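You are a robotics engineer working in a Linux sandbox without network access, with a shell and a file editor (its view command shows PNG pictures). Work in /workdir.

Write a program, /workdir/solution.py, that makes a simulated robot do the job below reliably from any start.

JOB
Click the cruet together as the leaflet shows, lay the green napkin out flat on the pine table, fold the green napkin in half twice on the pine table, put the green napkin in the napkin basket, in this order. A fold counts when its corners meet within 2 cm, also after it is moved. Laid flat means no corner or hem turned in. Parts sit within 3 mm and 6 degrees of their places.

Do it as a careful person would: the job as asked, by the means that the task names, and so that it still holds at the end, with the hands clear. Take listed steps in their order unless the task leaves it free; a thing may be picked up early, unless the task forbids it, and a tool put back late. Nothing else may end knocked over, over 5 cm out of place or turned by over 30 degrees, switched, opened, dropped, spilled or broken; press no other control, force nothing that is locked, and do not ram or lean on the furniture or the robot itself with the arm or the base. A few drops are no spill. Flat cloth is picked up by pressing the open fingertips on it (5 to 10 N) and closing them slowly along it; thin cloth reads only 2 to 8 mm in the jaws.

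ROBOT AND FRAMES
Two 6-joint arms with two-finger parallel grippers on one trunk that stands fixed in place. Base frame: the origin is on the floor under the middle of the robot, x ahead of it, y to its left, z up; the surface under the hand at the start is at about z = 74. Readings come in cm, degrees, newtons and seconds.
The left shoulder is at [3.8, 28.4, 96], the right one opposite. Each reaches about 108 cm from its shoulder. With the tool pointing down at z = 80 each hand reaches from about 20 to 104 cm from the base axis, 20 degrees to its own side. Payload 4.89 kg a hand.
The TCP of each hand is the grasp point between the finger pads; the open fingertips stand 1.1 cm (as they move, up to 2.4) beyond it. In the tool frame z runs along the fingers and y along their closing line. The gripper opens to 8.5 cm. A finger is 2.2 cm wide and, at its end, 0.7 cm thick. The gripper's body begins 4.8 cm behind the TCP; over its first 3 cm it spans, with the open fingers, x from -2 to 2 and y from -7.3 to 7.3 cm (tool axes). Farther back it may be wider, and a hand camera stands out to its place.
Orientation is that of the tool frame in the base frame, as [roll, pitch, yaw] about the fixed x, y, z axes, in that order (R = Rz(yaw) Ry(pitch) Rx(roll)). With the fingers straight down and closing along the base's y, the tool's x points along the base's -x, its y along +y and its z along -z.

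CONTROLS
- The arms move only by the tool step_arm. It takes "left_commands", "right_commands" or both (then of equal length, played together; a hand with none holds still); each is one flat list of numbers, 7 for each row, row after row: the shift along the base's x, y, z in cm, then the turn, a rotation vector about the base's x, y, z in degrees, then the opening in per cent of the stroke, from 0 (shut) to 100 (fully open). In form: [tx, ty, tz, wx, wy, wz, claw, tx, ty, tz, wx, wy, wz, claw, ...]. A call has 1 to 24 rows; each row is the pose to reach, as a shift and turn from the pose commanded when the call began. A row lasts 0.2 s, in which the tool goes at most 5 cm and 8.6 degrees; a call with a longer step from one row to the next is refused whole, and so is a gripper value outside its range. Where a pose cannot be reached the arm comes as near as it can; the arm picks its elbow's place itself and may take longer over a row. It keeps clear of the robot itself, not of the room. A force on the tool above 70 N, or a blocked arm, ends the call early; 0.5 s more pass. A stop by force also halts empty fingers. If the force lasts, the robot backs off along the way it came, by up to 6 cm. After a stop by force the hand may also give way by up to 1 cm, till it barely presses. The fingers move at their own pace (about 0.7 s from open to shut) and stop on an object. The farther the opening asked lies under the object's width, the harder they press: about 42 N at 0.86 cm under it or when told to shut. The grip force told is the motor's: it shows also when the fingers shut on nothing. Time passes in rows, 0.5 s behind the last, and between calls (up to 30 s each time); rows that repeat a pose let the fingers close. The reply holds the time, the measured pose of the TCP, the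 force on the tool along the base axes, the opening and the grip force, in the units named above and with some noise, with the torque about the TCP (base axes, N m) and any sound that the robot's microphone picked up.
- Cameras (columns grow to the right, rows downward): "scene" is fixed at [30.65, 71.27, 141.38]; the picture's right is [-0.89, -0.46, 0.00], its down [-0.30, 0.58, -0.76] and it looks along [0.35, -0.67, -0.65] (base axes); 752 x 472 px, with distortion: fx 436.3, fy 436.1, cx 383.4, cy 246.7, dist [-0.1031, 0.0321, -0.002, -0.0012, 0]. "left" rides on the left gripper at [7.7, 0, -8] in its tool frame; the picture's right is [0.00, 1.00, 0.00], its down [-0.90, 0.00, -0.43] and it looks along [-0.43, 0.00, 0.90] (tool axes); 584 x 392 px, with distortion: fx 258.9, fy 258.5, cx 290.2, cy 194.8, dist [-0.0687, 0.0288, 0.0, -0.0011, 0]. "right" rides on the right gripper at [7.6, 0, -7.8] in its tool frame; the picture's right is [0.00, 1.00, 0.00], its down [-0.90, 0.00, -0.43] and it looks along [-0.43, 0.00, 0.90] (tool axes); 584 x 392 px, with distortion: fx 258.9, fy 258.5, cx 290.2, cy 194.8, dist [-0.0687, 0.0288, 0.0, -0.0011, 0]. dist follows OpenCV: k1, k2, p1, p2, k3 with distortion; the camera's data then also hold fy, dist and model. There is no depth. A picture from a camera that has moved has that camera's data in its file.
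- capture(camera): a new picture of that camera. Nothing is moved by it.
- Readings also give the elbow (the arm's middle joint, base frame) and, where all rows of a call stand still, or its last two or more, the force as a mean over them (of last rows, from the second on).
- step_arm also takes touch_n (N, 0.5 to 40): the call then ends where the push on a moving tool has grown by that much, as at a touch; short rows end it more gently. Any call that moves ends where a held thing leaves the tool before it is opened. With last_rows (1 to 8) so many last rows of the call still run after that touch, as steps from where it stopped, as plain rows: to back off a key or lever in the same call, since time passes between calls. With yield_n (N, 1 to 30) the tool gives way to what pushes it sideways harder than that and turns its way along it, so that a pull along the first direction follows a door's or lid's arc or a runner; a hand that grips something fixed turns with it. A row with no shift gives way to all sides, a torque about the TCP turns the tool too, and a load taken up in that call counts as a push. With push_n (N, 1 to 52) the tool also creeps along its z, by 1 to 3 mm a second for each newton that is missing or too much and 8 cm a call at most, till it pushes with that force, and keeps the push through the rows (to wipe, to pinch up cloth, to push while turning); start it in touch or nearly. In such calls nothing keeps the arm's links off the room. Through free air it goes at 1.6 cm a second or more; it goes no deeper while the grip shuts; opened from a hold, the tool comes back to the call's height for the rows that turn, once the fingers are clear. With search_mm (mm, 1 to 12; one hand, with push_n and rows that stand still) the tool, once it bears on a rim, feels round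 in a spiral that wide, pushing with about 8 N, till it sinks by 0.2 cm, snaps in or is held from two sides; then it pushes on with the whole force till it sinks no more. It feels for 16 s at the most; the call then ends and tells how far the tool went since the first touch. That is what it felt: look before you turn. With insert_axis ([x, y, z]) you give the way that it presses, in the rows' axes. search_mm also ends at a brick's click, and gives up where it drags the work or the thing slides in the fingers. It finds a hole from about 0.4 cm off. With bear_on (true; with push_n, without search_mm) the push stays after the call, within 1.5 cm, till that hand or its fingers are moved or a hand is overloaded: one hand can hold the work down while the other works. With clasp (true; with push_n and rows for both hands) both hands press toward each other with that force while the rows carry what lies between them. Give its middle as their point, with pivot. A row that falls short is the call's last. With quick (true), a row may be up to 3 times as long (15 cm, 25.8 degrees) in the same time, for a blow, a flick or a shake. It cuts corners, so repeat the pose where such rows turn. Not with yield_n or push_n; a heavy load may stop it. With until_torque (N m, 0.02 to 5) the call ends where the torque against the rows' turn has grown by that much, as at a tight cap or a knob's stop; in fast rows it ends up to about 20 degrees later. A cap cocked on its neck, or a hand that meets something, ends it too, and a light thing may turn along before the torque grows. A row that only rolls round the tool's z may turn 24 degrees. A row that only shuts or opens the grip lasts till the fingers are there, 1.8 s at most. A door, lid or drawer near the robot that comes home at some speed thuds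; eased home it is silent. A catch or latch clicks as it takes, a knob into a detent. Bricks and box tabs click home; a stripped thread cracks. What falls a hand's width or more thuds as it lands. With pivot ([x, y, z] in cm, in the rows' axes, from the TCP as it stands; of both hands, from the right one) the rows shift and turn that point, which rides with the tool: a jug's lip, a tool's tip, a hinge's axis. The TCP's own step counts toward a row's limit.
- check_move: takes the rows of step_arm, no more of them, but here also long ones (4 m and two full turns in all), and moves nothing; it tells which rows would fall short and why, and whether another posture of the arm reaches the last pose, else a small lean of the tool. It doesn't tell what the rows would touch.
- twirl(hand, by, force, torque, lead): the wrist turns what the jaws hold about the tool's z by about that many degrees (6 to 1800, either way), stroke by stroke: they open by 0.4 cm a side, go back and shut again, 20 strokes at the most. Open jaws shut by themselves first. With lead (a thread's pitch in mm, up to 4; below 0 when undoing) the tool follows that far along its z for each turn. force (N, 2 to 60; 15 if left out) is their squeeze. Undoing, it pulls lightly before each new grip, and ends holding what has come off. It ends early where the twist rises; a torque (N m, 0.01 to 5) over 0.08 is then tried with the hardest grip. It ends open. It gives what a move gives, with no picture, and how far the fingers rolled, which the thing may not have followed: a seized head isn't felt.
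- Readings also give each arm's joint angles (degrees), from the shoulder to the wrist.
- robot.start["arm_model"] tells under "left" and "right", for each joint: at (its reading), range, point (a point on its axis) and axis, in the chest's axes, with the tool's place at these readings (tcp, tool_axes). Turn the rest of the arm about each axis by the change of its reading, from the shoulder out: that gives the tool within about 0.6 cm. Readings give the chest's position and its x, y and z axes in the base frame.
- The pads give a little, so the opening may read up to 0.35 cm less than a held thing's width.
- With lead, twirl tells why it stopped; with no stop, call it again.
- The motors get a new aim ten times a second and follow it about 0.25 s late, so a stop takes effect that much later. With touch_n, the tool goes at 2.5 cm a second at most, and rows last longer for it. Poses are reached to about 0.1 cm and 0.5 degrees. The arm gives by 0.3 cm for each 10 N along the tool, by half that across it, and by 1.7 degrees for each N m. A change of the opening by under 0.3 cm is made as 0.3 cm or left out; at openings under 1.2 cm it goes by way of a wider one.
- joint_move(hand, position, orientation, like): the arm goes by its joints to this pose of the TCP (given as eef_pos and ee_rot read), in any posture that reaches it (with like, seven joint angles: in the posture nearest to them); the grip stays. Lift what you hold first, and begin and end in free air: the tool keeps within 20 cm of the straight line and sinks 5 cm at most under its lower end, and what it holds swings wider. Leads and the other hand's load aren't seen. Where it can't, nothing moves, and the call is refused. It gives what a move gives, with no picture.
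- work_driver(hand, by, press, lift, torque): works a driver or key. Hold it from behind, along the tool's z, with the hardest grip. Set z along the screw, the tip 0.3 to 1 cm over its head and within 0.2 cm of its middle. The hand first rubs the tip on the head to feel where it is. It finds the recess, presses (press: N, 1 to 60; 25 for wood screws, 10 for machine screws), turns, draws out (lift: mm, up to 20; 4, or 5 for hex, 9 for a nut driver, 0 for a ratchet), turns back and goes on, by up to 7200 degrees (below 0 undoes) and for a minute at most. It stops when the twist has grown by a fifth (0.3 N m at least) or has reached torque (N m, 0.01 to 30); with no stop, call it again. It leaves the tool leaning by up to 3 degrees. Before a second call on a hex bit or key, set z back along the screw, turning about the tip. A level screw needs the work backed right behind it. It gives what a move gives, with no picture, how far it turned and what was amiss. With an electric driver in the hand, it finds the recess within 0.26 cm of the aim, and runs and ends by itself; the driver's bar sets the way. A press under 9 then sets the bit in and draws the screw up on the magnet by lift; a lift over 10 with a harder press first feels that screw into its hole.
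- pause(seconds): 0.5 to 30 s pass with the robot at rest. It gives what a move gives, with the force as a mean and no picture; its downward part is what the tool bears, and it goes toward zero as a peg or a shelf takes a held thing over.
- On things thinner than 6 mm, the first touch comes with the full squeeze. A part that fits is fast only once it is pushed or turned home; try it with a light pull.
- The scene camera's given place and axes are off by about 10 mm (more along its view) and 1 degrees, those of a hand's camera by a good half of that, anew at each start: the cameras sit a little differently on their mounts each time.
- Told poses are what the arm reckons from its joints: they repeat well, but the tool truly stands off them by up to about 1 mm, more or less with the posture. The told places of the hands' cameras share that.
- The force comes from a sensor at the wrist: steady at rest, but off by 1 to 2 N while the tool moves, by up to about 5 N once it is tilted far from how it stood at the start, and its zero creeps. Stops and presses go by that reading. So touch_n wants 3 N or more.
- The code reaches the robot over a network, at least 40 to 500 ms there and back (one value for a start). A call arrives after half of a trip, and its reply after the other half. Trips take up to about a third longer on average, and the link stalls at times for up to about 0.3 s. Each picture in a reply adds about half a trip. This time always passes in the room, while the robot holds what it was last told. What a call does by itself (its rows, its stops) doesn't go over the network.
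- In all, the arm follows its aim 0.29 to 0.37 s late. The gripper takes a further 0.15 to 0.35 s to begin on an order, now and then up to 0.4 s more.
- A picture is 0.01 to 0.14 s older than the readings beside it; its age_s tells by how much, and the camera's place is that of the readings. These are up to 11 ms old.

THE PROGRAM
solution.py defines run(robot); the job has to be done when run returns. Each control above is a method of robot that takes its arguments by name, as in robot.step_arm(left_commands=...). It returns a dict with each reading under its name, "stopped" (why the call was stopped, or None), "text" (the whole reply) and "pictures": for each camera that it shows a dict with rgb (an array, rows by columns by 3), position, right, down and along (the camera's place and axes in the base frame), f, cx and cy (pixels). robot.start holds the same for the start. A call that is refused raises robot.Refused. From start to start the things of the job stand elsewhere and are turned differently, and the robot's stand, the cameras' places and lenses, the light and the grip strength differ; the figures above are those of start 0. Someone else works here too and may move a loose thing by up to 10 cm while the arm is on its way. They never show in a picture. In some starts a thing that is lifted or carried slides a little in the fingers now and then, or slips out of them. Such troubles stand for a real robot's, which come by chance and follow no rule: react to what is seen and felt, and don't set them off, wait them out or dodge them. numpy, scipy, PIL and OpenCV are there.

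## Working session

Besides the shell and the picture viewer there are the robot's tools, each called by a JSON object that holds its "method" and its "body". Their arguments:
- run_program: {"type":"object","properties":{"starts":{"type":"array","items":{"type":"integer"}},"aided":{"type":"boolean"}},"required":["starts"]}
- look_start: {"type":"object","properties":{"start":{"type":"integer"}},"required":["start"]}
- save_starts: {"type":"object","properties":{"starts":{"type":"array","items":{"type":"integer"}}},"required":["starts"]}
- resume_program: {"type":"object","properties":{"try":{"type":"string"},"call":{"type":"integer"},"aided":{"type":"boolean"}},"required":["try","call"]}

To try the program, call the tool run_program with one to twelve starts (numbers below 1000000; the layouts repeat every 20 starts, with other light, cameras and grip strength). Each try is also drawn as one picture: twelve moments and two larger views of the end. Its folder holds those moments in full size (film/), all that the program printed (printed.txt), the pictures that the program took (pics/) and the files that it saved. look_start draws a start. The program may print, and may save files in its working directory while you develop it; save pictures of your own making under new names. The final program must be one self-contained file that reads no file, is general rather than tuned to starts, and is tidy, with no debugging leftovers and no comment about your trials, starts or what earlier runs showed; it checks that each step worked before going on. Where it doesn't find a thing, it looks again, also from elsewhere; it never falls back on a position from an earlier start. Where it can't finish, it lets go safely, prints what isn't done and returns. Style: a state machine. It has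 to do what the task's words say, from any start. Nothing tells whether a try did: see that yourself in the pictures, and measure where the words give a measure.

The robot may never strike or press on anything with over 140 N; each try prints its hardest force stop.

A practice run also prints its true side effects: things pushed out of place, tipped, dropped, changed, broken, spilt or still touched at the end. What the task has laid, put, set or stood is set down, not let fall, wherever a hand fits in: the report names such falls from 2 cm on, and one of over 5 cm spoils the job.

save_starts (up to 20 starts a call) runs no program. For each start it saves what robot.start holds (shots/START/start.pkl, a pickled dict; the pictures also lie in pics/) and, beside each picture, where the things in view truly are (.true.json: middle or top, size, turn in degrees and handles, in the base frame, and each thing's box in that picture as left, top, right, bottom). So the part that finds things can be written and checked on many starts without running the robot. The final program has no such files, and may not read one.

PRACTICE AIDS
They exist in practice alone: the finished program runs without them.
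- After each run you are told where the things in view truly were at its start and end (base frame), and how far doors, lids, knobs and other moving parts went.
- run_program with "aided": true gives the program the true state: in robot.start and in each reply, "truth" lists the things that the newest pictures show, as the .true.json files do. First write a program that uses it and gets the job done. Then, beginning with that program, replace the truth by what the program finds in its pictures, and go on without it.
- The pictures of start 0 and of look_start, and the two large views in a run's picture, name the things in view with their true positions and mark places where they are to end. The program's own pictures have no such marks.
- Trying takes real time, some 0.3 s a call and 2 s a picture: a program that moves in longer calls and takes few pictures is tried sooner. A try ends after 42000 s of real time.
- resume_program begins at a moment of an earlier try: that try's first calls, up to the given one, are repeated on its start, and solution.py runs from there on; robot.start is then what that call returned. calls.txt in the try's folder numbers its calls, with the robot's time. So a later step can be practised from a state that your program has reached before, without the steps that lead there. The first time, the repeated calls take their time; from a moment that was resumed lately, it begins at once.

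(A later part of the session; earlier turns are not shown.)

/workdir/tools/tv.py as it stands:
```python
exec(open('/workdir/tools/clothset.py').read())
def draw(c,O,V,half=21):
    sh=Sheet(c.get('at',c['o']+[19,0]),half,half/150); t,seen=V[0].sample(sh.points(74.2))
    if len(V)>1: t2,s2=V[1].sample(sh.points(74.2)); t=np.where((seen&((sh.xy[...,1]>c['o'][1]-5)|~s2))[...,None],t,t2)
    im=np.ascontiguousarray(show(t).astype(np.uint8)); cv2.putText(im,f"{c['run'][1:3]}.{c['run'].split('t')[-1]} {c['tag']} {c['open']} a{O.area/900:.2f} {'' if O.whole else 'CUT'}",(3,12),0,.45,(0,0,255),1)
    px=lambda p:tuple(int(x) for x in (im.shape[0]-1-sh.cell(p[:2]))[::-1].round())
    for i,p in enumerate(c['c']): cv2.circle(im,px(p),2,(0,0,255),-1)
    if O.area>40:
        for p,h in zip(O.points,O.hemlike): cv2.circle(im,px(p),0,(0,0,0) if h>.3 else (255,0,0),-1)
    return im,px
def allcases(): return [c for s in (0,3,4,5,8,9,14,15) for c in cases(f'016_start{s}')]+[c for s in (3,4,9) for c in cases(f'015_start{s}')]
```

```bash
cd /workdir && cat src/20_view.py src/30_scene.py
```

```text
# ---------------------------------------------------------------- cameras

CAMERA_PLACE = np.array([7.7, 0.0, -7.9])
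CAMERA_AXIS = np.array([-0.43, 0.0, 0.903])


def camera_pose(target, distance, yaw=0.0, pitch=25.5):
    """The pose at which a hand's camera faces the target; at the default pitch it looks straight down."""
    rot = down(yaw, pitch)
    return Pose(np.asarray(target, float) - rot @ (distance * CAMERA_AXIS + CAMERA_PLACE), rot)


class View:
    """A picture with its camera, corrected by the error of its mount (shift and turn in camera axes)."""

    def __init__(self, picture, mount, wood, opening, holding=False):
        self.rgb = np.ascontiguousarray(picture['rgb'])
        self.tone = np.log(self.rgb + np.float32(6)) - np.float32(wood)
        self.matrix = np.array([[picture['f'], 0, picture['cx']],
                                [0, picture.get('fy', picture['f']), picture['cy']], [0, 0, 1.0]])
        self.dist = np.array(picture.get('dist', np.zeros(5)), float)
        self.told = np.array(picture['position'], float), np.array([picture[k] for k in ('right', 'down', 'along')]).T
        self.remount(mount)
        self.clear = self._past_fingers(opening, holding)

    def remount(self, mount):
        origin, axes = self.told
        self.origin = origin + axes @ mount[:3]
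        self.axes = axes @ Rotation.from_rotvec(mount[3:], degrees=True).as_matrix()

    def project(self, points):
        local = (np.asarray(points, float) - self.origin) @ self.axes
        depth = np.maximum(local[..., 2], 1e-3)
        x, y = np.clip(local[..., 0] / depth, -2, 2), np.clip(local[..., 1] / depth, -2, 2)
        k1, k2, p1, p2, k3 = self.dist
        r = x * x + y * y
        scale = 1 + r * (k1 + r * (k2 + r * k3))
        bent = np.stack([x * scale + 2 * p1 * x * y + p2 * (r + 2 * x * x),
                         y * scale + p1 * (r + 2 * y * y) + 2 * p2 * x * y], -1)
        return bent * np.diag(self.matrix)[:2] + self.matrix[:2, 2]

    def local_rays(self, pixels):
        flat = cv2.undistortPoints(np.asarray(pixels, float).reshape(-1, 1, 2), self.matrix, self.dist)[:, 0]
        rays = np.column_stack([flat, np.ones(len(flat))])
        return rays / np.linalg.norm(rays, axis=1, keepdims=True)

    def on_plane(self, pixels, z):
        rays = self.local_rays(pixels) @ self.axes.T
        return self.origin + rays * ((z - self.origin[2]) / rays[:, 2])[:, None]



    def _past_fingers(self, opening, holding):
        """The pixels that the hand itself leaves free."""
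        to_camera = np.array([[0, 1, 0], [-CAMERA_AXIS[2], 0, CAMERA_AXIS[0]], CAMERA_AXIS])
        end, half = tip(opening), opening / 2
        blocks = [[(2.2, -4.8, -4.5, 4.5), (3.0, -6.0, -4.5, 4.5)]]
        for side in (1, -1):
            inner = -0.3 if holding else half - 0.25
            pad = [(1.35, end + 0.2, inner, half + 1.1), (1.35, end - 4.0, inner, half + 1.8)]
            link = [(1.6, end - 3.0, half - 0.3, half + 2.4), (2.2, -5.0, 0.5, 7.5)]
            blocks += [[(x, z, side * a, side * b) for x, z, a, b in block] for block in (pad, link)]
        clear = np.ones(self.rgb.shape[:2], np.uint8)
        for block in blocks:
            corners = np.array([(s * x, y, z) for x, z, *ys in block for y in ys for s in (1, -1)])
            pixels = self.project(self.told[0] + (corners - CAMERA_PLACE) @ (self.told[1] @ to_camera).T)
            cv2.fillConvexPoly(clear, cv2.convexHull(np.round(pixels).astype(np.int32)), 0)
        return clear

    def sample(self, points):
        """The tone at points in the room, against that of the table's wood, and whether they are in view."""
        pixels = self.project(points).astype(np.float32)
        grid = pixels.reshape(-1, pixels.shape[-2], 2)
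        tone = cv2.remap(self.tone, grid, None, cv2.INTER_LINEAR, borderMode=cv2.BORDER_REPLICATE)
        seen = cv2.remap(self.clear, grid, None, cv2.INTER_NEAREST)
        return tone.reshape(np.shape(points)), seen.reshape(np.shape(points)[:-1]) > 0


class Sheet:
    """A square grid laid over the table: rows run along x, columns along y."""

    def __init__(self, centre, half, step):
        self.step = step
        count = 2 * int(round(half / step)) + 1
        self.corner = np.asarray(centre, float)[:2] - count // 2 * step
        self.xy = self.place(np.indices((count, count)).transpose(1, 2, 0))

    def place(self, cells):
        return self.corner + np.asarray(cells) * self.step

    def cell(self, xy):
        return (np.asarray(xy) - self.corner) / self.step

    def points(self, z):
        return np.dstack([self.xy, np.broadcast_to(z, self.xy.shape[:2])])

    def read(self, image, xy):
        cells = self.cell(xy)
        return ndimage.map_coordinates(image.astype(np.float32), np.moveaxis(cells, -1, 0), order=1)

    def peak(self, score):
        cell = np.unravel_index(np.argmax(score), score.shape)
        return self.place(cell), float(score[cell])


def blur(image, sigma):
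    return cv2.GaussianBlur(np.asarray(image, np.float32), (0, 0), sigma)


def circle(radius, centre=(0.0, 0.0)):
    """An outline: points, and their outward normals."""
    normals = heading(np.linspace(0, 360, 90, endpoint=False)).T
    return np.asarray(centre) + radius * normals, normals


def rectangle(length, width, yaw):
    points, normals = [], []
    for quarter in range(4):
        normal = heading(yaw + 90 * quarter)
        out, along = (width, length) if quarter % 2 else (length, width)
        for offset in np.arange(1.5 - along / 2, along / 2 - 1.4, 0.2):
            points.append(normal * out / 2 + offset * across(normal))
            normals.append(normal)
    return np.array(points), np.array(normals)


class Edges:
    """The edges that pictures show at one height. With a tint, only those count at which the
    tone changes that way from the outside of an outline to its inside."""

    def __init__(self, views, sheet, z, tint=None, faint=0.2):
        self.sheet, self.order = sheet, 2 if tint is None else 1
        self.field, self.weight = np.zeros(sheet.xy.shape, np.float32), np.zeros(sheet.xy.shape[:2], np.float32)
        for view in views:
            tone, seen = view.sample(sheet.points(z))
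            tone = blur(tone if tint is None else tone @ np.float32(tint), max(0.8, 0.05 / sheet.step))
            gx, gy = np.gradient(tone, sheet.step, axis=(0, 1))
            if tint is None:
                power = (gx * gx + gy * gy).mean(2) + faint ** 2
                field = np.dstack([(gx * gx - gy * gy).mean(2) / power, 2 * (gx * gy).mean(2) / power])
            else:
                field = -np.dstack([gx, gy]) / np.sqrt(gx * gx + gy * gy + faint ** 2)[..., None]
            self.field += field * seen[..., None]
            self.weight += seen

    def match(self, *outlines):
        """For each cell, how well the edges follow the outlines placed there, from -1 to 1."""
        points, normals = (np.vstack(part) for part in zip(*outlines))
        reach = int(np.abs(points).max() / self.sheet.step) + 2
        cells = points / self.sheet.step + reach
        angle = self.order * np.arctan2(normals[:, 1], normals[:, 0])
        low, rest = np.floor(cells).astype(int), cells % 1

        def gather(image, values):
            kernel = np.zeros((2 * reach + 1,) * 2, np.float32)
            for corner in np.ndindex(2, 2):
                np.add.at(kernel, tuple((low + corner).T), values * np.abs(1 - rest - corner).prod(1))
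            return cv2.filter2D(image, -1, kernel / len(points), borderType=cv2.BORDER_CONSTANT)

        total = gather(self.field[..., 0], np.cos(angle)) + gather(self.field[..., 1], np.sin(angle))
        return total / np.maximum(gather(self.weight, 1.0) + 0.15, 0.7)


# ---------------------------------------------------------------- the table and what stands on it

BRIGHT = (1 / 3, 1 / 3, 1 / 3)
BLUE = (-1.0, 0.0, 1.0)


def wood_tone(view):
    """The colour that the table's wood has in this camera."""
    red, green, blue = view.tone[view.clear > 0].T
    warm = (red > green) & (green > blue + 0.1) & (green > np.median(green))
    if warm.sum() < 2000:
        raise Trouble('the table is not in view')
    return np.array([np.median(channel[warm]) for channel in (red, green, blue)])


def find_mount(views):
    """The error of a camera's mount, from points that its pictures have in common."""
    sift = cv2.SIFT_create(nfeatures=1500, contrastThreshold=0.015)
    found = []
    for view in views:
        view.remount(np.zeros(6))
        grey = cv2.cvtColor(view.rgb, cv2.COLOR_RGB2GRAY)
        grey = np.clip(grey * (230 / np.percentile(grey, 95)), 0, 255).astype(np.uint8)
        keys, looks = sift.detectAndCompute(grey, view.clear)
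        if len(keys) > 10:
            found.append((view, view.local_rays([key.pt for key in keys]), looks))

    def miss(a, rays_a, b, rays_b):
        """By how many pixels two rays miss each other, and the height at which they pass."""
        rays_a, rays_b = rays_a @ a.axes.T, rays_b @ b.axes.T
        normal = np.cross(rays_a, rays_b)
        sine = np.linalg.norm(normal, axis=1)
        depth = (np.cross(b.origin - a.origin, rays_b) * normal).sum(1) / sine ** 2
        gap = normal @ (b.origin - a.origin) / sine
        return gap * a.matrix[0, 0] / np.maximum(depth, 10), a.origin[2] + depth * rays_a[:, 2]

    ties = []
    for (a, rays_a, looks_a), (b, rays_b, looks_b) in combinations(found, 2):
        pairs = [(m.queryIdx, m.trainIdx) for m, rival in cv2.BFMatcher().knnMatch(looks_a, looks_b, k=2)
                 if m.distance < 0.8 * rival.distance]
        i, j = np.array(pairs, int).reshape(-1, 2).T
        gap, height = miss(a, rays_a[i], b, rays_b[j])
        sound = (np.abs(gap) < 25) & (height > TABLE - 6) & (height < TABLE + 16)
        ties.append((a, rays_a[i[sound]], b, rays_b[j[sound]]))

    def misses(mount):
        for view in views:
            view.remount(mount)
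        return np.concatenate([miss(*tie)[0] for tie in ties] + [mount / 2])

    mount = np.zeros(6)
    for scale in (4.0, 1.5, 0.5):
        mount = least_squares(misses, mount, loss='cauchy', f_scale=scale).x
    agreeing = (np.abs(misses(mount)) < 1).sum()
    log('mount', mount, agreeing)  # DEV
    return mount if agreeing > 150 else None


def find_table_edge(views):
    """The x of the table's front edge."""
    sheet = Sheet((45.0, -10.0), 35.0, 0.25)
    edges = Edges(views, sheet, TABLE, BRIGHT, faint=1.0)
    strength = -edges.field[..., 0].sum(1) / (edges.weight.sum(1) + 40)
    row = int(np.argmax(strength))
    return float(sheet.place([row, 0])[0]) if strength[row] > 0.4 else None


class Box(namedtuple('Box', 'length width top hue centre yaw', defaults=(None, None))):
    """A rectangular rim; hue tells whether its floor is bluer (1) or redder (-1) than the table."""

    def gap(self, xy):
        """How far points lie outside the rim; inside it, below 0."""
        axis = heading(self.yaw)
        out = np.abs((np.asarray(xy) - self.centre) @ np.array([axis, across(axis)]).T) - [self.length / 2, self.width / 2]
        return np.linalg.norm(np.maximum(out, 0), axis=-1) + np.minimum(out.max(-1), 0)

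    def posts(self):
        return [(self.centre + point, 0.3, self.top) for point in rectangle(self.length, self.width, self.yaw)[0][::4]]


BASKET = Box(21.6, 21.6, TABLE + 4.0, -1)
TRAY = Box(24.0, 14.0, TABLE + 1.2, 1)


def in_reach(xy, edge, depth=42):
    """Whether places lie on the part of the table where the work is done."""
    return (xy[..., 0] > edge + 0.5) & (xy[..., 0] < edge + depth)


def find_box(views, box, edge, near, within):
    """Where the box stands on the table, or None."""
    def best(centre, half, step, yaws):
        sheet = Sheet(centre, half + norm([box.length, box.width]) / 2, step)
        rim = Edges(views, sheet, box.top, BLUE if box.hue > 0 else None, faint=0.12)
        tone, size = mean_tone(views, sheet.points(box.top)), int(0.8 * box.width / step)
        blueness = colour(tone)[..., 1]
        floor = np.minimum(cv2.blur(box.hue * np.minimum(blueness, 2 - 3 * blueness), (size, size)), 0.15)
        floor -= cv2.blur(np.float32(greenness(tone) > 0.08), (size, size))
        allowed = (np.abs(sheet.xy - centre).max(-1) <= half) & in_reach(sheet.xy, edge)
        floor = np.where(allowed, 1.5 * floor, -9)
        return max((sheet.peak(floor + rim.match(rectangle(box.length, box.width, yaw))) + (yaw,) for yaw in yaws),
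                   key=lambda found: found[1])

    turn = 45 if box.length == box.width else 90
    centre, _, yaw = best(np.asarray(near), within, 0.5, np.arange(-turn, turn, 4))
    centre, score, yaw = best(centre, 1.0, 0.15, yaw + np.arange(-3, 3.1, 1))
    log('box', box.width, centre, yaw, score)  # DEV
    return box._replace(centre=centre, yaw=float(yaw)) if score > 0.6 else None


def mean_tone(views, points):
    tones, seen = zip(*(view.sample(points) for view in views))
    seen = np.array(seen, np.float32)[..., None]
    return (np.array(tones) * seen).sum(0) / np.maximum(seen.sum(0), 1e-3)


def colour(tone):
    """Lightness, blueness and redness."""
    return np.stack([tone.mean(-1), tone[..., 2] - tone[..., 0], tone[..., 0] - tone[..., 1]], -1)


# ---------------------------------------------------------------- seeing the cruet

# face: radius and height of the circle that a part shows from above; hues: the range of its colour;
# hold: how high over its foot the fingertips take it; rest and rim: the heights of its seat.
Part = namedtuple('Part', 'name width height face hues hold socket rest rim snaps')
WHITE = ((-0.25, 0.2, -0.4), (1.2, 0.8, 0.03))
BLACK = ((-3.0, -0.05, -0.4), (-0.4, 0.9, 0.12))
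PICKS = ((-2.0, -1.0, 0.05), (-0.35, -0.05, 0.8))
BROWN = ((-1.0, -0.6, 0.08), (-0.1, 0.0, 0.45))
PLATE, RING, TUBE = TABLE + 1.2, TABLE + 2.3, TABLE + 3.0
SALT = Part('salt pot', 3.0, 5.0, (1.32, 4.35), WHITE, 2.6, 'white', PLATE, RING, False)
PEPPER = Part('pepper pot', 3.0, 5.0, (1.32, 4.35), BLACK, 2.6, 'black', PLATE, RING, False)
WHITE_TOP = Part('white top', 3.5, 1.4, (1.73, 1.25), WHITE, 0.3, 'white', PLATE + 4.1, PLATE + 5, True)
BLACK_TOP = Part('black top', 3.5, 1.4, (1.73, 1.25), BLACK, 0.3, 'black', PLATE + 4.1, PLATE + 5, True)
HOLDER = Part('pick holder', 3.0, 5.5, (1.37, 4.35), PICKS, 2.4, 'red', PLATE, RING, False)
HANDLE = Part('handle', 2.2, 12.0, (1.08, 11.5), BROWN, 9.6, 'centre', PLATE, TUBE, True)
PARTS = (SALT, PEPPER, WHITE_TOP, BLACK_TOP, HOLDER, HANDLE)
STAND_RADIUS, SOCKET_CIRCLE = 5.8, 3.6


def find_part(views, part, foot, near, within, allowed=None):
    """Where an upright part stands with its foot at that height, and how well it matches there."""
    radius, height = part.face
    step = 0.04 if within < 2 else 0.12
    sheet = Sheet(near, within + radius + 0.5, step)
    score = Edges(views, sheet, foot + height, faint=0.7 if within < 2 else 0.25).match(circle(radius))
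    low, high = np.array(part.hues)
    misfits = []
    for view in views:
        tone, seen = view.sample(sheet.points(foot + height))
        hues = blur(colour(tone), 0.4 * radius / step)
        misfits.append(np.where(seen, (np.maximum(low - hues, 0) + np.maximum(hues - high, 0)).sum(-1), np.nan))
    misfits = np.sort(np.array(misfits), axis=0)
    counted = np.isfinite(misfits).sum(0)
    misfit = np.take_along_axis(misfits, (np.maximum(counted, 1)[None] - 1) // 2, 0)[0]
    score = score - 2 * np.nan_to_num(misfit, nan=1.0)
    inside = np.linalg.norm(sheet.xy - near, axis=-1) <= within
    return sheet.peak(np.where(inside & (allowed(sheet.xy) if allowed else True), score, -9))


def find_disc(views, edge, near, within):
    """The stand's blue disc, or None."""
    sheet = Sheet(near, within + STAND_RADIUS + 1, 0.2)
    score = Edges(views, sheet, PLATE - 0.2, BLUE, faint=0.4).match(circle(STAND_RADIUS))
    centre, score = sheet.peak(score * in_reach(sheet.xy, edge))
    log('disc', centre, score)  # DEV
    return centre if score > 0.4 else None


def find_sockets(views, centre, filled):
    """The middle of the stand and its sockets by colour. filled: the part that each one shows on top."""
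    sheet = Sheet(centre, STAND_RADIUS + 1.5, 0.04)
    disc = Edges(views, sheet, PLATE - 0.2, BLUE, faint=1.5).match(circle(STAND_RADIUS))
    tube = -Edges(views, sheet, TUBE - 0.1, BRIGHT, faint=1.5).match(circle(0.48))
    walls = Edges(views, sheet, RING - 0.1, BRIGHT, faint=1.5)
    ring = walls.match(circle(1.9)) - walls.match(circle(1.57))
    centres = Sheet(centre, 0.5, 0.04).xy.reshape(-1, 1, 2)
    angles = np.arange(0, 120, 0.5)
    score = sheet.read(2 * disc + tube, centres) + sum(
        sheet.read(ring, centres + SOCKET_CIRCLE * heading(angles + turn).T) for turn in (0, 120, 240))
    i, j = np.unravel_index(np.argmax(score), score.shape)
    centre = centres[i, 0]
    places = [centre + SOCKET_CIRCLE * heading(angles[j] + turn) for turn in (0, 120, 240)]

    def likeness(name, place):
        part = filled.get(name)
        radius, z = (0.8 * part.face[0], part.rest + part.face[1]) if part else (0.7, PLATE)
        samples = [view.sample(np.column_stack([circle(radius, place)[0], np.full(90, z)])) for view in views]
        hues = [colour(tone[seen]) for tone, seen in samples if seen.any()]
        if not hues:
            return 0.0
        light, _, red = np.percentile(np.vstack(hues), [[25], [50], [75]], axis=0)[:, 0].diagonal()
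        return {'red': 3 * red, 'white': light - red, 'black': -light - red}[name]

    names = ('red', 'white', 'black')
    table = [[likeness(name, place) for place in places] for name in names]
    order = max(permutations(range(3)), key=lambda order: sum(row[k] for row, k in zip(table, order)))
    log('sockets', centre, angles[j], score[i, j], order, np.array(table))  # DEV
    return {'centre': centre, **{name: places[k] for name, k in zip(names, order)}}
```

```bash
cd /workdir && cat src/40_cruet.py tools/build.py tools/mock2.py tools/bias.py tools/clothset.py; ls runs runs/029* | head -70
```

```text
# ---------------------------------------------------------------- putting the cruet together

class Cruet:
    """Finds the stand and the parts and seats them with the right hand."""

    HAND = 'right'

    def __init__(self, rig, edge, tray, stand):
        self.rig, self.edge, self.tray = rig, edge, tray
        self.sockets = {'centre': stand}
        self.seated = []
        self.places = {}
        self.held = None

    def filled(self):
        return {part.socket: part for part in self.seated}

    def foot(self, place):
        return TABLE + 0.4 * bool(self.tray.gap(place) < 0)

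    def posts(self, but=None):
        """All that stands in the hand's way."""
        loose = [(place, part.width / 2, self.foot(place) + part.height)
                 for part, place in self.places.items() if part is not but]
        seated = [(self.sockets[part.socket], part.width / 2, part.rest + part.height)
                  for part in self.seated if but is None or part.socket != but.socket or self.held is None]
        return loose + seated + self.tray.posts()

    def roomy_yaw(self, pos, opening, posts):
        return max(range(-90, 91, 10), key=lambda yaw: min(clearance(pos, yaw, opening, posts), 1.5) - abs(yaw) / 250)

    def see_stand(self):
        """Measure the stand from two sides; returns the pictures."""
        for distance in (24, 24, 40, 46):
            near = self.sockets['centre']
            views = [self.rig.view(self.HAND, at(near, RING), distance + 4 * (HANDLE in self.seated), yaw, pitch)
                     for yaw, pitch in ((0, 22), (-30, -8))]
            centre = find_disc(views, self.edge, near, distance - 8)
            if centre is not None:
                self.sockets = find_sockets(views, centre, self.filled())
                if norm(centre - near) < 4 and distance < 30:
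                    return views
                return self.see_stand() if distance > 30 else views
        raise Trouble('the cruet stand is not to be found')

    def see_parts(self, wide=False):
        """Find the loose parts that stand upright on or around the tray."""
        near = self.tray.centre
        views = [self.rig.view(self.HAND, at(near, TABLE + 2), 42 if wide else 32, yaw, pitch)
                 for yaw, pitch in (((30, 25), (-30, 10), (0, -5)) if wide else ((0, 20), (45, -5), (-45, -5)))]
        self.tray = find_box(views, TRAY, self.edge, near, 14) or self.tray
        stand = find_disc(views, self.edge, self.sockets['centre'], 12)
        stand = self.sockets['centre'] if stand is None else stand

        def allowed(xy):
            return (np.linalg.norm(xy - stand, axis=-1) > STAND_RADIUS + 0.8) & in_reach(xy, self.edge)

        self.places = {}
        for part in PARTS:
            if part not in self.seated:
                place, score = find_part(views, part, TABLE + 0.3, near, 32 if wide else 22, allowed)
                log('part', part.name, place, score)  # DEV
                if score > 0.5:
                    self.places[part] = place

    def stand_route(self, obstacles):
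        """A way for the stand over bare table to the tray's right, where it leaves room for the napkin."""
        start, tray = self.sockets['centre'], self.tray
        right = tray.centre[1] - np.abs(rectangle(tray.length, tray.width, tray.yaw)[0][:, 1]).max()
        routes = []
        for depth, sway, spare in product(np.arange(18, 30, 2), (0, 3, 6, -3), (10.5, 13, 16)):
            goal = np.array([max(tray.centre[0] + 2, self.edge + 14), right - spare])
            back = tray.centre[0] + depth
            route = np.array([start, (back, start[1] + sway), (back, goal[1]), goal])
            track = np.vstack([np.linspace(a, b, 14) for a, b in zip(route, route[1:])])[2:]
            gap = min(tray.gap(track).min(), cKDTree(obstacles).query(track)[0].min()) - STAND_RADIUS
            routes.append((min(gap, 3.5) - 0.05 * (depth + abs(sway) + spare), route, track))
        return max(routes, key=lambda entry: entry[0])[1:]

    def stand_is_aside(self):
        return self.sockets['centre'][1] < self.tray.centre[1] - 10

    def carry_stand(self, obstacles):
        """Take the stand by the inner walls of two sockets and carry it just over the table."""
        rig, hand, posts = self.rig, self.HAND, self.posts()
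        self.see_stand()
        centre = self.sockets['centre']
        route, track = self.stand_route(np.vstack([obstacles, *self.places.values()]))
        height = PLATE + 0.2 + tip(4.5)
        grips = []
        for a, b in combinations(('red', 'white', 'black'), 2):
            offset = (self.sockets[a] + self.sockets[b]) / 2 - centre
            yaw = yaw_closing(self.sockets[a] - self.sockets[b])
            gap = min(clearance(at(point + offset, height), yaw, 5.4, posts) for point in track[::2])
            grips.append((min(gap, 2) - abs(yaw) / 100, offset, yaw))
        _, offset, yaw = max(grips, key=lambda grip: grip[0])
        rig.travel({hand: Pose(at(centre + offset, height + 7), down(yaw), WIDE)})
        now = find_disc([rig.look(hand)], self.edge, centre, 3)
        if now is None or norm(now - centre) > 0.45:
            return
        rig.go_exactly(hand, at(centre + offset, height + 2), opening=5.4)
        if not rig.go(hand, at(centre + offset, height), touch_n=4) or rig.pos(hand)[2] < height + 0.3:
            rig.go(hand, opening=0.0, hold=2)
            if 3.3 < rig.width(hand) < 4.7:
                rig.go(hand, at(centre + offset, height + 0.6), speed=3)
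                rig.move({hand: [Pose(at(point + offset, height + 0.6)) for point in route[1:]]}, speed=14)
                self.sockets['centre'] = rig.pos(hand)[:2] - offset
                if rig.width(hand) > 3:
                    rig.go(hand, at(rig.aim[hand].pos, height - 0.1), touch_n=5)
            if rig.width(hand) > 3:
                rig.go(hand, opening=5.4, hold=1)
        rig.shift(hand, 6 * UP)
        self.see_stand()

    def pick(self, part):
        """Take the part; False if it is not where it was seen or does not stay in the fingers."""
        rig, hand = self.rig, self.HAND
        place, opening = self.places[part], part.width + 1.4
        foot, posts = self.foot(place), self.posts(part)
        height = foot + part.hold + tip(part.width)
        yaw = self.roomy_yaw(at(place, height), opening, posts)
        hover = next(z for z in np.arange(foot + part.height + 6, TABLE + 30)
                     if clearance(at(place, z), yaw, WIDE, posts) > 1)
        rig.travel({hand: Pose(at(place, hover), down(yaw), WIDE)})
        view = rig.look(hand)
        place, score = find_part([view], part, foot, find_part([view], part, foot, place, 2.0)[0], 0.5)
        log('hover', part.name, place, score)  # DEV
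        if score < 0.3 or norm(place - self.places[part]) > 1.2:
            return False
        rig.go(hand, opening=opening)
        rig.go_exactly(hand, at(place, foot + part.height + 0.5 + tip(opening)))
        if rig.go(hand, at(place, height), touch_n=4):
            rig.shift(hand, 6 * UP)
            return False
        rig.go(hand, opening=0.0, hold=2)
        self.held = part
        if not self.holds():
            self.let_go(part)
            return False
        del self.places[part]
        return True

    def holds(self):
        return abs(self.rig.width(self.HAND) - self.held.width) < 0.45

    def let_go(self, part):
        self.rig.go(self.HAND, opening=part.width + 0.9, hold=1)
        self.rig.shift(self.HAND, (part.height - part.hold + 1) * UP, speed=10)
        self.held = None

    def bring(self, part):
        """Carry the part to just over its seat, looking once more whether the stand is still there."""
        rig, hand = self.rig, self.HAND
        reach = part.hold + tip(part.width)
        for _ in range(4):
            seat, posts = self.sockets[part.socket], self.posts(part)
            yaw = self.roomy_yaw(at(seat, part.rest + reach), part.width + 0.9, posts)
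            start = rig.aim[hand]
            spot = seat - 4 * down(yaw)[:2, 0]
            way = list(zip(np.linspace(start.pos[:2], spot, 12), np.linspace(yaw_of(start.rot), yaw, 12))) + [(seat, yaw)]
            places, radius, top = (np.array(column) for column in zip(*posts))
            under = cKDTree([xy for xy, _ in way]).query(places)[0] < radius + part.width / 2 + 1.2
            low = max([*top[under], TUBE, part.rim]) + 0.9 + reach
            height = next(z for z in np.arange(max(low, start.pos[2]), TABLE + 40, 0.5)
                          if all(clearance(at(xy, z), turn, part.width, posts) > 0.9 for xy, turn in way))
            rig.go(hand, at(start.pos, height), speed=10)
            if self.holds():
                rig.go(hand, at(spot, height), down(yaw), speed=14, hold=1)
            if not self.holds():
                return False
            view = rig.look(hand)
            centre = find_disc([view], self.edge, self.sockets['centre'], 14)
            if centre is None or norm(centre - self.sockets['centre']) < 0.5:
                rig.go(hand, at(seat, height), speed=10)
                rig.go_exactly(hand, at(seat, part.rim + 0.5 + reach), speed=8)
                return self.holds()
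            self.follow_stand(centre, height)
        return False

    def follow_stand(self, centre, height):
        """Measure a stand that has been moved, with the part still in the hand."""
        rig, hand, views = self.rig, self.HAND, []
        for yaw in (30, -30):
            rig.travel({hand: Pose(at(centre - 6 * down(yaw)[:2, 0], height + 4), down(yaw))}, above=height + 8)
            views.append(rig.look(hand))
        better = find_disc(views, self.edge, centre, 3)
        self.sockets = find_sockets(views, centre if better is None else better, self.filled())

    def seat(self, part):
        """Lower the part into its seat and press it home. Returns whether it was heard to snap in."""
        rig, hand = self.rig, self.HAND
        reach = part.hold + tip(part.width)
        bottom = at(rig.aim[hand].pos, part.rest + reach - 1.0)
        rig.go(hand, bottom, speed=1.5, touch_n=5)
        heard = rig.heard
        if rig.pos(hand)[2] - reach > part.rest + 0.5:
            rig.go(hand, hold=5, push_n=14, search_mm=6)
            heard += rig.heard
        if 'snap' not in heard:
            rig.go(hand, hold=5, push_n=17 if part.snaps else 10)
            heard += rig.heard
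        place = rig.pos(hand)[:2]
        rig.shift(hand, 0.25 * UP)
        self.let_go(part)
        return 'snap' in heard, place

    def press(self, part, place):
        """Press on the part with the fingertips until it snaps in."""
        rig, hand = self.rig, self.HAND
        top = part.rest + part.height + tip(0)
        rig.travel({hand: Pose(at(place, top + 1.5), None, 0.0)}, hold=4)
        rig.go(hand, at(place, top - 0.5), speed=1.5, touch_n=5)
        snapped = 'snap' in rig.heard
        for force in (28, 40, 52):
            if not snapped and rig.pos(hand)[2] < top + 0.55:
                rig.go(hand, hold=7, push_n=force)
                snapped = 'snap' in rig.heard
        rig.shift(hand, 4 * UP, speed=10)
        return snapped

    def sits(self, part):
        """Whether the part is seen upright in its seat."""
        self.seated.append(part)
        views = self.see_stand()
        self.seated.pop()
        seat = self.sockets[part.socket]
        place, score = find_part(views, part, part.rest, seat, 0.8)
        log('sits', part.name, place - seat, score)  # DEV
        return score > 0.3 and norm(place - seat) < 0.35
import sys,glob,re
# build.py [final | experiment files...]
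mods=sorted(glob.glob('/workdir/src/[0-9][0-9]_*.py'))
s=''.join(open(m).read() for m in mods)
if sys.argv[1:]==['final']:
    s=''.join(l for l in s.splitlines(True) if not l.rstrip().endswith('# DEV'))
    s=re.sub(r'\n{4,}','\n\n\n',s); s=re.sub(r'\n\n\n(    def |TABLE)',r'\n\n\1',s).rstrip()+'\n'
else:
    for x in sys.argv[1:]: s+='\n'+open('/workdir/src/'+x+'.py').read()
open('/workdir/solution.py','w').write(s)
compile(s,'solution.py','exec'); print(len(s.splitlines()),'lines')
exec(open('/workdir/tools/mock.py').read().split("if __name__")[0])
if sys.argv[1:]: exec(open('/workdir/src/'+sys.argv[1]+'.py').read())
C=[c for c in allcases() if c['open']<.99 and c['tag'][-1] in 't01'][::4]; OS=[(Outline(vs(c),c['o']+[19,0],c['o'][0]),c['o']) for c in C]
for j,(edge,by,L) in enumerate(((51.5,17.5,8),(31.5,22.5,4),(46.5,32,0),(51.5,27.5,19),(36.5,16.3,9),(36.5,32.5,3),(36.5,27,15))):
    m=Mock(); LOG=open('log.txt','w'); r=Rig(m); o=np.array([edge,by-32]); N=Napkin(r,edge,BASKET._replace(centre=o+[15,32],yaw=2),TRAY._replace(centre=o+[16,-35],yaw=7)); ways=''
    if sys.argv[1:]: VAR.update(variant(L))
    r.look=lambda h:None
    def up(): r.travel({h:within_reach(h,camera_pose(at(N.lane(23)+[0,12*SIDE[h]],74),42,0,10))._replace(opening=WIDE) for h in HANDS})
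    for k,(O,o0) in enumerate(OS):
        up(); N.outline=moved(O,o-o0); p=N.hem_grips(); m.lose={3:'left',4:'right'}.get(k)
        if p: N.lay_out(*p); ways+='+-'[p[1]<0]
        else: ways+='0'; N.shake_out()
    t=m.o['time']; up(); N.outline=shape(N.lane(21),29.3,29.3,4); [(N.smooth(k),up()) for k in range(4)]; N.fold_once(); up(); N.outline=shape(N.lane(19)-[0,4],29.3,14.5,3); N.fold_again(); up()
    N.outline=shape(N.lane(13),13,14.5,3); N.stow(); up(); N.outline=shape(N.basket.centre,14.5,14.5,3); N.shake_out(); up(); r.park(*HANDS)
    print(edge,by,m._n,ways,'t/lay',round(t/len(OS)),'rest',round(m.o['time']-t),m.worst,flush=True); LOG.flush(); os.system("grep -E -B1 'CLOSE|Error|fell' log.txt | cut -c1-170 | head -8; grep -c TRAIL log.txt")
exec(open('/workdir/tools/clothset.py').read())
for run in sorted(os.path.basename(r) for r in glob.glob('/workdir/runs/023_*')):
    out=[]
    for c in cases(run):
        if c['tag']=='seen' and c['open']>=.98:
            O=Outline(vs(c),c['c'].mean(0)[:2],c['o'][0]); f=O.fit(30,30); out.append((f.mean(0)-c['c'].mean(0)[:2]).round(2).tolist())
    print(run,out[:6])
# pairs of calibrated views of the napkin with truth, from the runs' logs
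exec(open('/workdir/tools/top.py').read().split("if __name__")[0])
import re,ast
def cases(run):
    m,w=pickle.load(open(f'/workdir/runs/{run}/cal.pkl','rb')); out=[]; pics=[]
    fs={h:sorted(glob.glob(f'/workdir/runs/{run}/pics/*_{h}.png'))[1:] for h in HANDS}; k={h:0 for h in HANDS}
    for l in open(f'/workdir/runs/{run}/log.txt'):
        if l.startswith('   pic'):
            h=l.split()[2]
            if h in HANDS and k[h]<len(fs[h]): pics.append((h,fs[h][k[h]])); k[h]+=1
        elif l.startswith('NAP') and pics:
            c=np.array(ast.literal_eval(l[l.index('[['):l.index(']]')+2])); op=float(l.split('open')[1].split()[0])
            out.append(dict(run=run,tag=l.split()[1],views=[(f,m[h],w[h]) for h,f in pics],c=c+[*lane(run),74],open=op,o=lane(run))); pics=[]
        elif l.startswith('#'): pics=[]
    return out
def vs(case): return [load(*v) for v in case['views']]
runs:
002_start0
003_start0
004_start0
004_start17
004_start3
005_start12
005_start13
005_start14
005_start15
005_start17
005_start3
005_start5
005_start6
006_start0
006_start12
006_start13
006_start14
006_start15
006_start3
006_start5
006_start6
007_start15
008_start0
008_start12
008_start13
008_start14
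008_start15
008_start3
008_start5
008_start6
009_start0
009_start10
009_start8
009_start9
010_start0
010_start10
010_start15
010_start3
010_start8
010_start9
011_start0
011_start15
011_start3
011_start8
012_start21
012_start22
012_start24
012_start25
012_start26
012_start27
012_start3
012_start38
013_start0
013_start23
014_start0
014_start14
014_start15
014_start3
014_start4
014_start5
014_start8
014_start9
015_start0
015_start14
015_start15
015_start3
015_start4
015_start5
015_start8
```

```bash
cd /workdir && ls runs/029*/ runs/029*/pics; grep -v '^   pic' runs/029*/log.txt | cut -c1-260; cat tools/mock.py tools/top.py tools/dev.py tools/rows.py
```

```text
runs/029_start3/:
cal.pkl
calls.txt
film
film.png
log.txt
pics
printed.txt
solution.py

runs/029_start3/pics:
219_left.json
219_left.png
220_right.json
220_right.png
227_right.json
227_right.png
229_right.json
229_right.png
234_scene.json
234_scene.png
235_left.json
235_left.png
236_right.json
236_right.png
238_scene.json
238_scene.png
240_scene.json
240_scene.png
241_left.json
241_left.png
242_right.json
242_right.png
244_scene.json
244_scene.png
245_left.json
245_left.png
246_right.json
246_right.png
248_scene.json
248_scene.png
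249_left.json
249_left.png
250_right.json
250_right.png
253_left.json
253_left.png
254_right.json
254_right.png
260_scene.json
260_scene.png
261_left.json
261_left.png
262_right.json
262_right.png
264_scene.json
264_scene.png
266_scene.json
266_scene.png
267_left.json
267_left.png
268_right.json
268_right.png
272_left.json
272_left.png
273_right.json
273_right.png
#2 t=348.9 l [56.19, 11.37, 108.25] F[0.2, -0.6, 0.2] w8.53 g0.1 r [56.22, -12.56, 108.22] F[0.1, -0.4, 1.3] w8.53 g0.1   
box 21.6 [51.35, 32.2] 0.0 0.91
box 14.0 [53.15, -35.0] 7.0 1.02
NAP seen [[32.5, -0.8, 0.1], [3.0, -0.5, 0.2], [3.1, -0.3, 0.3], [32.1, -0.2, 0.1]] top 1.5 open 0.51 d [0.2, 0.7, 29.0, 29.1, 29.4, 29.5] lane [36.5, -0.6]
#5 t=354.2 l [54.17, 4.52, 87.86] F[-0.1, -0.2, 0.3] w6.03 g0.1 r [54.23, -21.62, 87.87] F[-0.4, -0.5, 1.1] w6.0 g0.0   
#6 t=356.0 l [54.15, -2.41, 80.87] F[0.1, 0.4, 0.2] w6.03 g0.0 r [54.23, -14.76, 80.91] F[-1.5, -0.7, 0.6] w6.0 g0.1   
#7 t=358.1 l [54.18, -2.4, 76.53] F[0.2, 0.0, 0.5] w6.03 g0.2 r [54.25, -14.76, 76.56] F[-1.3, -1.2, 0.6] w6.0 g0.1   
#8 t=360.4 l [54.23, -2.41, 76.08] F[-0.8, 1.4, 10.1] w6.12 g3.2 r [54.28, -14.71, 76.08] F[-0.3, -1.4, 11.0] w6.09 g1.8 push_n  
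#9 t=363.8 l [54.23, -2.46, 76.63] F[-2.0, 1.2, 11.0] w2.15 g1.3 r [54.37, -14.68, 76.62] F[0.1, -1.1, 10.0] w2.15 g1.4 push_n  
  MOVED [[-1.8, 0.4], [1.9, 0.0], [2.0, -0.1], [-2.0, 0.2]]
#11 t=365.5 l [54.08, -2.37, 76.82] F[0.3, -0.2, -0.2] w2.12 g0.0 r [54.21, -14.7, 76.82] F[-0.7, 0.1, 0.4] w2.12 g0.1  stopped in row 2 (right hand): the held thing left the tool; the commanded  
  MOVED [[-1.8, 0.4], [1.9, 0.0], [2.0, -0.1], [-1.9, 0.1]]
#13 t=376.8 l [54.11, -2.36, 76.88] F[0.0, -0.3, 0.7] w0.99 g1.1 r [54.21, -14.7, 76.84] F[-0.8, -0.2, 0.4] w1.04 g0.0   
#14 t=382.6 l [54.1, -2.35, 76.84] F[0.2, -0.2, 0.0] w0.35 g29.2 r [54.21, -14.7, 76.84] F[-0.8, 0.2, 0.4] w0.32 g8.1   
#15 t=384.1 l [54.1, -2.38, 77.25] F[0.2, -0.1, 0.0] w0.35 g29.7 r [54.19, -14.73, 77.36] F[-1.1, 0.1, 0.0] w0.32 g8.0   
NAP gathered [[30.7, -0.4, 0.1], [5.0, -0.4, 0.2], [5.1, -0.3, 0.2], [30.3, -0.1, 0.1]] top 2.9 open 0.46 d [0.1, 0.5, 25.2, 25.3, 25.6, 25.7] lane [36.5, -0.6]
  MOVED [[-1.8, 0.4], [2.0, 0.1], [2.0, 0.0], [-1.8, 0.1]]
#19 t=389.6 l [32.97, 5.57, 81.39] F[0.4, 0.0, 0.0] w0.35 g29.9 r [33.0, -6.81, 81.46] F[-0.9, -0.5, 1.3] w0.32 g8.0   
NAP hanging [[-3.7, 7.4, -8.5], [-4.7, 7.0, -8.1], [-4.7, 7.6, -7.3], [-2.4, 6.3, -7.7]] top 7.0 open 0.07 d [1.0, 1.1, 1.6, 1.9, 2.4, 2.7] lane [36.5, -0.6]
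#21 t=393.4 l [54.54, 5.61, 77.46] F[-2.3, -0.3, 7.3] w0.43 g29.9 r [54.5, -6.77, 77.15] F[-1.3, 0.0, 1.1] w0.35 g8.4   
NAP laid [[5.5, 7.6, 0.2], [5.6, 7.9, 0.3], [5.9, 8.1, 0.5], [6.6, 8.0, 0.1]] top 2.9 open 0.24 d [0.3, 0.4, 0.7, 0.8, 1.0, 1.2] lane [36.5, -0.6]
#25 t=396.1 l [52.93, 5.6, 77.22] F[1.4, 1.1, 0.0] w0.35 g29.7 r [52.94, -6.77, 77.31] F[-1.5, 0.1, 0.2] w0.32 g8.3   
NAP bent [[5.9, 7.8, 0.1], [5.9, 8.0, 0.2], [6.1, 8.0, 0.4], [8.1, 8.2, 0.1]] top 2.9 open 0.24 d [0.2, 0.3, 0.4, 2.0, 2.2, 2.2] lane [36.5, -0.6]
#29 t=399.2 l [54.52, 5.55, 77.66] F[0.1, 0.1, 0.2] w4.52 g0.0 r [54.54, -6.8, 77.76] F[-1.3, -0.4, 0.7] w4.52 g0.0   
NAP released [[5.9, 7.8, 0.1], [5.9, 8.0, 0.2], [6.1, 8.0, 0.5], [8.1, 8.2, 0.1]] top 1.9 open 0.26 d [0.2, 0.4, 0.5, 2.0, 2.2, 2.2] lane [36.5, -0.6]
#33 t=401.9 l [54.48, 5.58, 85.59] F[0.3, -0.2, -0.4] w4.52 g0.0 r [54.56, -6.8, 85.78] F[-0.2, -0.6, -0.3] w4.52 g0.0   
#34 t=405.7 l [56.14, 11.42, 108.16] F[0.0, -0.2, 0.0] w8.53 g0.1 r [56.17, -12.63, 108.19] F[-1.0, 0.4, 0.1] w8.47 g0.0   
box 21.6 [51.4, 32.2] 0.0 0.91
box 14.0 [53.0, -35.0] 7.0 1.02
NAP seen [[5.9, 7.8, 0.1], [5.9, 8.0, 0.2], [6.1, 8.0, 0.5], [8.1, 8.2, 0.1]] top 1.9 open 0.26 d [0.2, 0.4, 0.5, 2.0, 2.2, 2.2] lane [36.5, -0.6]
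FOLDED? [14.45, 14.41] [14.75, 14.73] 0.98
#37 t=410.9 l [54.92, 5.53, 83.96] F[-0.1, 0.0, 0.1] w5.51 g0.0 r [54.88, -6.83, 84.01] F[-0.8, -1.0, 0.4] w5.48 g0.1   
#38 t=412.9 l [54.84, 5.56, 76.92] F[0.1, 0.2, 0.0] w5.51 g0.0 r [54.9, -6.76, 76.98] F[-1.2, -0.3, 0.6] w5.48 g0.1   
#39 t=416.9 l [54.48, 5.62, 77.29] F[0.5, -0.3, 0.5] w0.99 g0.7 r [54.49, -6.83, 77.4] F[-0.9, 0.0, 0.1] w0.96 g0.0   
#40 t=418.9 l [54.48, 5.63, 77.46] F[-0.5, 0.3, 3.8] w0.35 g29.6 r [54.49, -6.83, 77.41] F[-0.8, -0.1, 0.2] w0.23 g30.0   
#41 t=420.4 l [54.45, 5.61, 77.88] F[-0.2, -0.3, 0.0] w0.32 g30.0 r [54.5, -6.83, 77.92] F[-0.3, -0.2, 0.0] w0.23 g29.3   
NAP regripped [[5.0, 7.2, 0.1], [5.1, 7.3, 0.3], [5.4, 7.4, 0.4], [7.0, 7.7, 0.1]] top 2.9 open 0.25 d [0.2, 0.3, 0.5, 1.7, 2.0, 2.1] lane [36.5, -0.6]
#45 t=426.9 l [38.32, 38.42, 90.9] F[0.2, -0.2, 0.2] w0.32 g30.2 r [38.42, 25.99, 90.94] F[-0.9, -0.1, 0.7] w0.23 g29.6   
NAP hanging [[2.4, 40.0, 0.4], [1.2, 39.9, 1.0], [1.0, 40.4, 1.7], [2.4, 39.7, 1.1]] top 15.9 open 0.06 d [0.8, 0.9, 1.2, 1.3, 1.7, 2.0] lane [36.5, -0.6]
#47 t=431.0 l [56.46, 38.4, 78.15] F[-1.5, 0.7, 5.8] w0.41 g29.5 r [56.39, 26.0, 78.01] F[-1.2, -0.9, 0.1] w0.23 g30.0   
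NAP laid [[6.7, 40.1, 0.6], [7.0, 40.2, 0.7], [7.4, 40.3, 0.8], [7.9, 40.2, 0.6]] top 3.1 open 0.25 d [0.3, 0.4, 0.5, 0.8, 0.9, 1.2] lane [36.5, -0.6]
#51 t=434.4 l [56.51, 38.39, 78.18] F[0.4, -0.1, 0.1] w1.97 g0.2 r [56.39, 26.0, 78.0] F[-0.5, -0.6, 0.8] w2.03 g0.0   
#52 t=436.4 l [58.46, 38.39, 86.13] F[0.0, -0.1, -0.1] w1.97 g0.1 r [58.39, 25.96, 85.96] F[-0.7, -0.3, 0.6] w2.03 g0.0   
#53 t=440.3 l [52.06, 40.2, 108.22] F[0.1, -0.1, 0.0] w8.53 g0.0 r [52.07, 16.14, 108.18] F[0.0, -0.7, 1.4] w8.53 g0.1   
box 21.6 [51.25, 32.65] 0.0 0.36
box 14.0 [59.0, -34.15] 3.0 0.58
NAP seen [[6.8, 40.2, 0.6], [7.1, 40.2, 0.7], [7.4, 40.3, 0.8], [8.0, 40.3, 0.6]] top 2.1 open 0.27 d [0.3, 0.3, 0.6, 0.6, 0.9, 1.2] lane [36.5, -0.6]
FOLDED? [14.86, 14.49] [14.99, 14.66] 0.99
exec(open('/workdir/tools/tv.py').read())
import copy
os.makedirs('/tmp/m',exist_ok=True); os.chdir('/tmp/m')
class Mock:
    Refused=ValueError
    def __init__(s):
        s.start=pickle.load(open('/workdir/shots/0/start.pkl','rb')); s.o={k:v for k,v in s.start.items()}; s._n=0; s.o['stopped']=None; s.o['text']=''; s.worst={}; s.lose=None
    def step_arm(s,**k):
        s._n+=1; s.o=dict(s.o); T=0
        for h in HANDS:
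            if h+'_commands' in k:
                R=np.array(k[h+'_commands']).reshape(-1,7); assert len(R)<=24; T=len(R)*.2+.7
                assert np.linalg.norm(np.diff(np.vstack([np.zeros(3),R[:,:3]]),axis=0),axis=1).max()<=5
                p0=np.array(s.o[h+'_eef_pos']); r0=Rotation.from_euler('xyz',s.o[h+'_ee_rot'],degrees=True)
                for row in R:
                    p=p0+row[:3]; r=Rotation.from_rotvec(row[3:6],degrees=True)*r0; m=reach_margin(h,p,r.as_matrix())
                    if m<.3: s.worst[s._n,h]=(round(m,1),p.round(0).tolist())
                s.o[h+'_eef_pos']=p.round(2).tolist(); s.o[h+'_ee_rot']=r.as_euler('xyz',degrees=True).tolist()
                s.o[h+'_gripper_width']=max(round(row[6]*.085,2),.15); s.o[h+'_grasp_force']=30 if row[6]<1 else 0
                if s.lose==h and p[2]>100 and row[6]<1: s.o[h+'_gripper_width']=0; s.lose=None
        s.o['time']=round(s.o['time']+T,1); return s.o
    def capture(s,camera): s._n+=1; return s.start
    def pause(s,seconds): return s.o
def shape(c,l,w,a=0):
    O=Outline.__new__(Outline); O.sheet=Sheet(c,30,.125); d=O.sheet.xy-c; O.mask=(abs(d@heading(a))<l/2)&(abs(d@heading(a+90))<w/2); O.area=l*w; O._trace(O.mask*np.exp(4j*np.radians(a))); return O
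def moved(O,d):
    O=copy.deepcopy(O); O.points=O.points+d; O.sheet.xy=O.sheet.xy+d; O.sheet.corner=O.sheet.corner+d; return O
if __name__=='__main__':
  C=[c for c in allcases() if c['open']<.9 and c['tag'][-1] in 't0'][::2]; OS=[(Outline(vs(c),c['o']+[19,0]),c['o']) for c in C]
  for edge,by in ((51.5,17.5),(31.5,22.5),(46.5,32),(51.5,32),(36.5,16.3),(31.5,36)):
    m=Mock(); LOG=open('log.txt','w'); r=Rig(m); o=np.array([edge,by-32]); N=Napkin(r,edge,BASKET._replace(centre=o+[15,32],yaw=2),TRAY._replace(centre=o+[16,-35],yaw=7)); none=0
    def up(): r.travel({h:within_reach(h,camera_pose(at(N.lane(23)+[0,12*SIDE[h]],74),42,0,10))._replace(opening=WIDE) for h in HANDS})
    for k,(O,o0) in enumerate(OS):
        up(); N.outline=moved(O,o-o0); p=N.hem_grips(); m.lose={3:'left',4:'right'}.get(k)
        if p: N.lay_out(p)
        else: none+=1; N.shake_out()
    t=m.o['time']; up(); N.outline=shape(N.lane(21),29.3,29.3,4); assert N.outline.flaws()==[]; N.smooth([0,1,2,3]); up(); N.fold_once(); up(); N.outline=shape(N.lane(19),14.5,29.3,3); N.fold_again(); up()
    N.outline=shape(N.lane(18)+[0,5],14.5,14.5,3); N.stow(); up(); N.outline=shape(N.basket.centre,14.5,14.5,3); N.shake_out(); up(); r.park(*HANDS)
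    print(edge,by,m._n,'t/lay',round(t/len(OS)),'rest',round(m.o['time']-t),'none',none,m.worst); LOG.flush(); os.system("grep -E -B1 'CLOSE|Error|fell' log.txt | cut -c1-170 | head -8; grep -c TRAIL log.txt")
# top.py run cols first last [hand]: orthophotos of the napkin lane
exec(open('/workdir/tools/dev.py').read())
def lane(run):
    T=truth0(int(run.split('start')[1])); return np.array([T['pine table']['top'][0]-41,T['napkin basket']['centre'][1]-32])
def cv(run,h):
    m,w=pickle.load(open(f'/workdir/runs/{run}/cal.pkl','rb')); fs=sorted(glob.glob(f'/workdir/runs/{run}/pics/*_{h}.png'))
    return fs,lambda f:load(f,m[h],w[h])
if __name__=='__main__':
    ims=[]
    for run in sys.argv[2].split(','):
        fs,ld=cv(run,'left'); fs=fs[9:]
        for f in fs:
            sh=Sheet(lane(run)+[19,0],21,.14); t,seen=ld(f).sample(sh.points(74.2)); im=np.ascontiguousarray(show(t).astype(np.uint8)); cv2.putText(im,run[-3:]+' '+f[-12:-4],(3,12),0,.45,(0,0,255),1); ims.append(im)
    sheet(ims,int(sys.argv[1]))
import sys,glob,json,os,types,pickle,numpy as np,cv2
_s=''.join(open(m).read() for m in sorted(glob.glob('/workdir/src/[0-9][0-9]_*.py'))).replace("open('log.txt', 'w')","__import__('sys').stdout if __import__('os').environ.get('V') else open('/dev/null','w')")
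exec(compile(_s,'sol','exec'),globals())
def load(path,mount=np.zeros(6),wood=np.zeros(3),opening=8.5,holding=False):
    d=json.load(open(path.replace('.png','.json'))); d['rgb']=cv2.imread(path)[:,:,::-1].copy()
    return View(d,mount,wood,opening,holding)
def truth0(i):
    th={}
    for c in ('scene','left','right'):
        for t in json.load(open(f'/workdir/shots/{i%20}/pics/000_{c}.true.json'))['things']: th[t['name']]=t
    return th
def sheet(ims,cols,path='/workdir/v/a.png',s=1):
    ims=[np.dstack([i]*3) if i.ndim==2 else i for i in ims]
    ims=[cv2.resize(np.clip(i,0,255).astype(np.uint8),None,fx=s,fy=s,interpolation=cv2.INTER_AREA if s<1 else cv2.INTER_CUBIC) for i in ims]
    H=max(i.shape[0] for i in ims); W=max(i.shape[1] for i in ims)
    ims=[cv2.copyMakeBorder(i,0,H-i.shape[0]+2,0,W-i.shape[1]+2,0) for i in ims]
    while len(ims)%cols: ims.append(ims[0]*0)
    cv2.imwrite(path,np.vstack([np.hstack(ims[i:i+cols]) for i in range(0,len(ims),cols)])[:,:,::-1])

np.set_printoptions(precision=2,suppress=True,linewidth=200)
def show(tone,wood=np.log([225,180,115])): return np.clip(np.exp(tone+wood)-6,0,255)[::-1,::-1]
def heat(m,lo=0,hi=1): return cv2.applyColorMap(np.clip((np.asarray(m,float)[::-1,::-1]-lo)/(hi-lo)*255,0,255).astype(np.uint8),cv2.COLORMAP_VIRIDIS)[:,:,::-1]
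def views(run,h):
    m,w=pickle.load(open('/workdir/v/cal.pkl','rb'))[run,h]
    return [load(f,m,w) for f in sorted(glob.glob(f'/workdir/runs/{run}/pics/*_{h}.png'))]
RUNS=[(f'012_start{i}',i) for i in (3,21,22,24,25,26,27,38)]
import cv2,numpy as np,sys,glob
# rows.py run cols scale names... lower part of hand pictures
run=glob.glob(f'runs/{sys.argv[1]}*')[0]; c=int(sys.argv[2]); s=float(sys.argv[3]); ims=[]
for n in sys.argv[4:]:
    im=cv2.imread(sorted(glob.glob(f'{run}/pics/{n}*.png'))[0]); im=im[:262] if n.endswith('_') else im[130:392]
    im=cv2.resize(im,None,fx=s,fy=s,interpolation=cv2.INTER_CUBIC); cv2.putText(im,n,(4,14),0,.5,(255,255,0),1); ims.append(im)
while len(ims)%c: ims.append(ims[0]*0)
cv2.imwrite('v/a.png',np.vstack([np.hstack(ims[i:i+c]) for i in range(0,len(ims),c)]))
```

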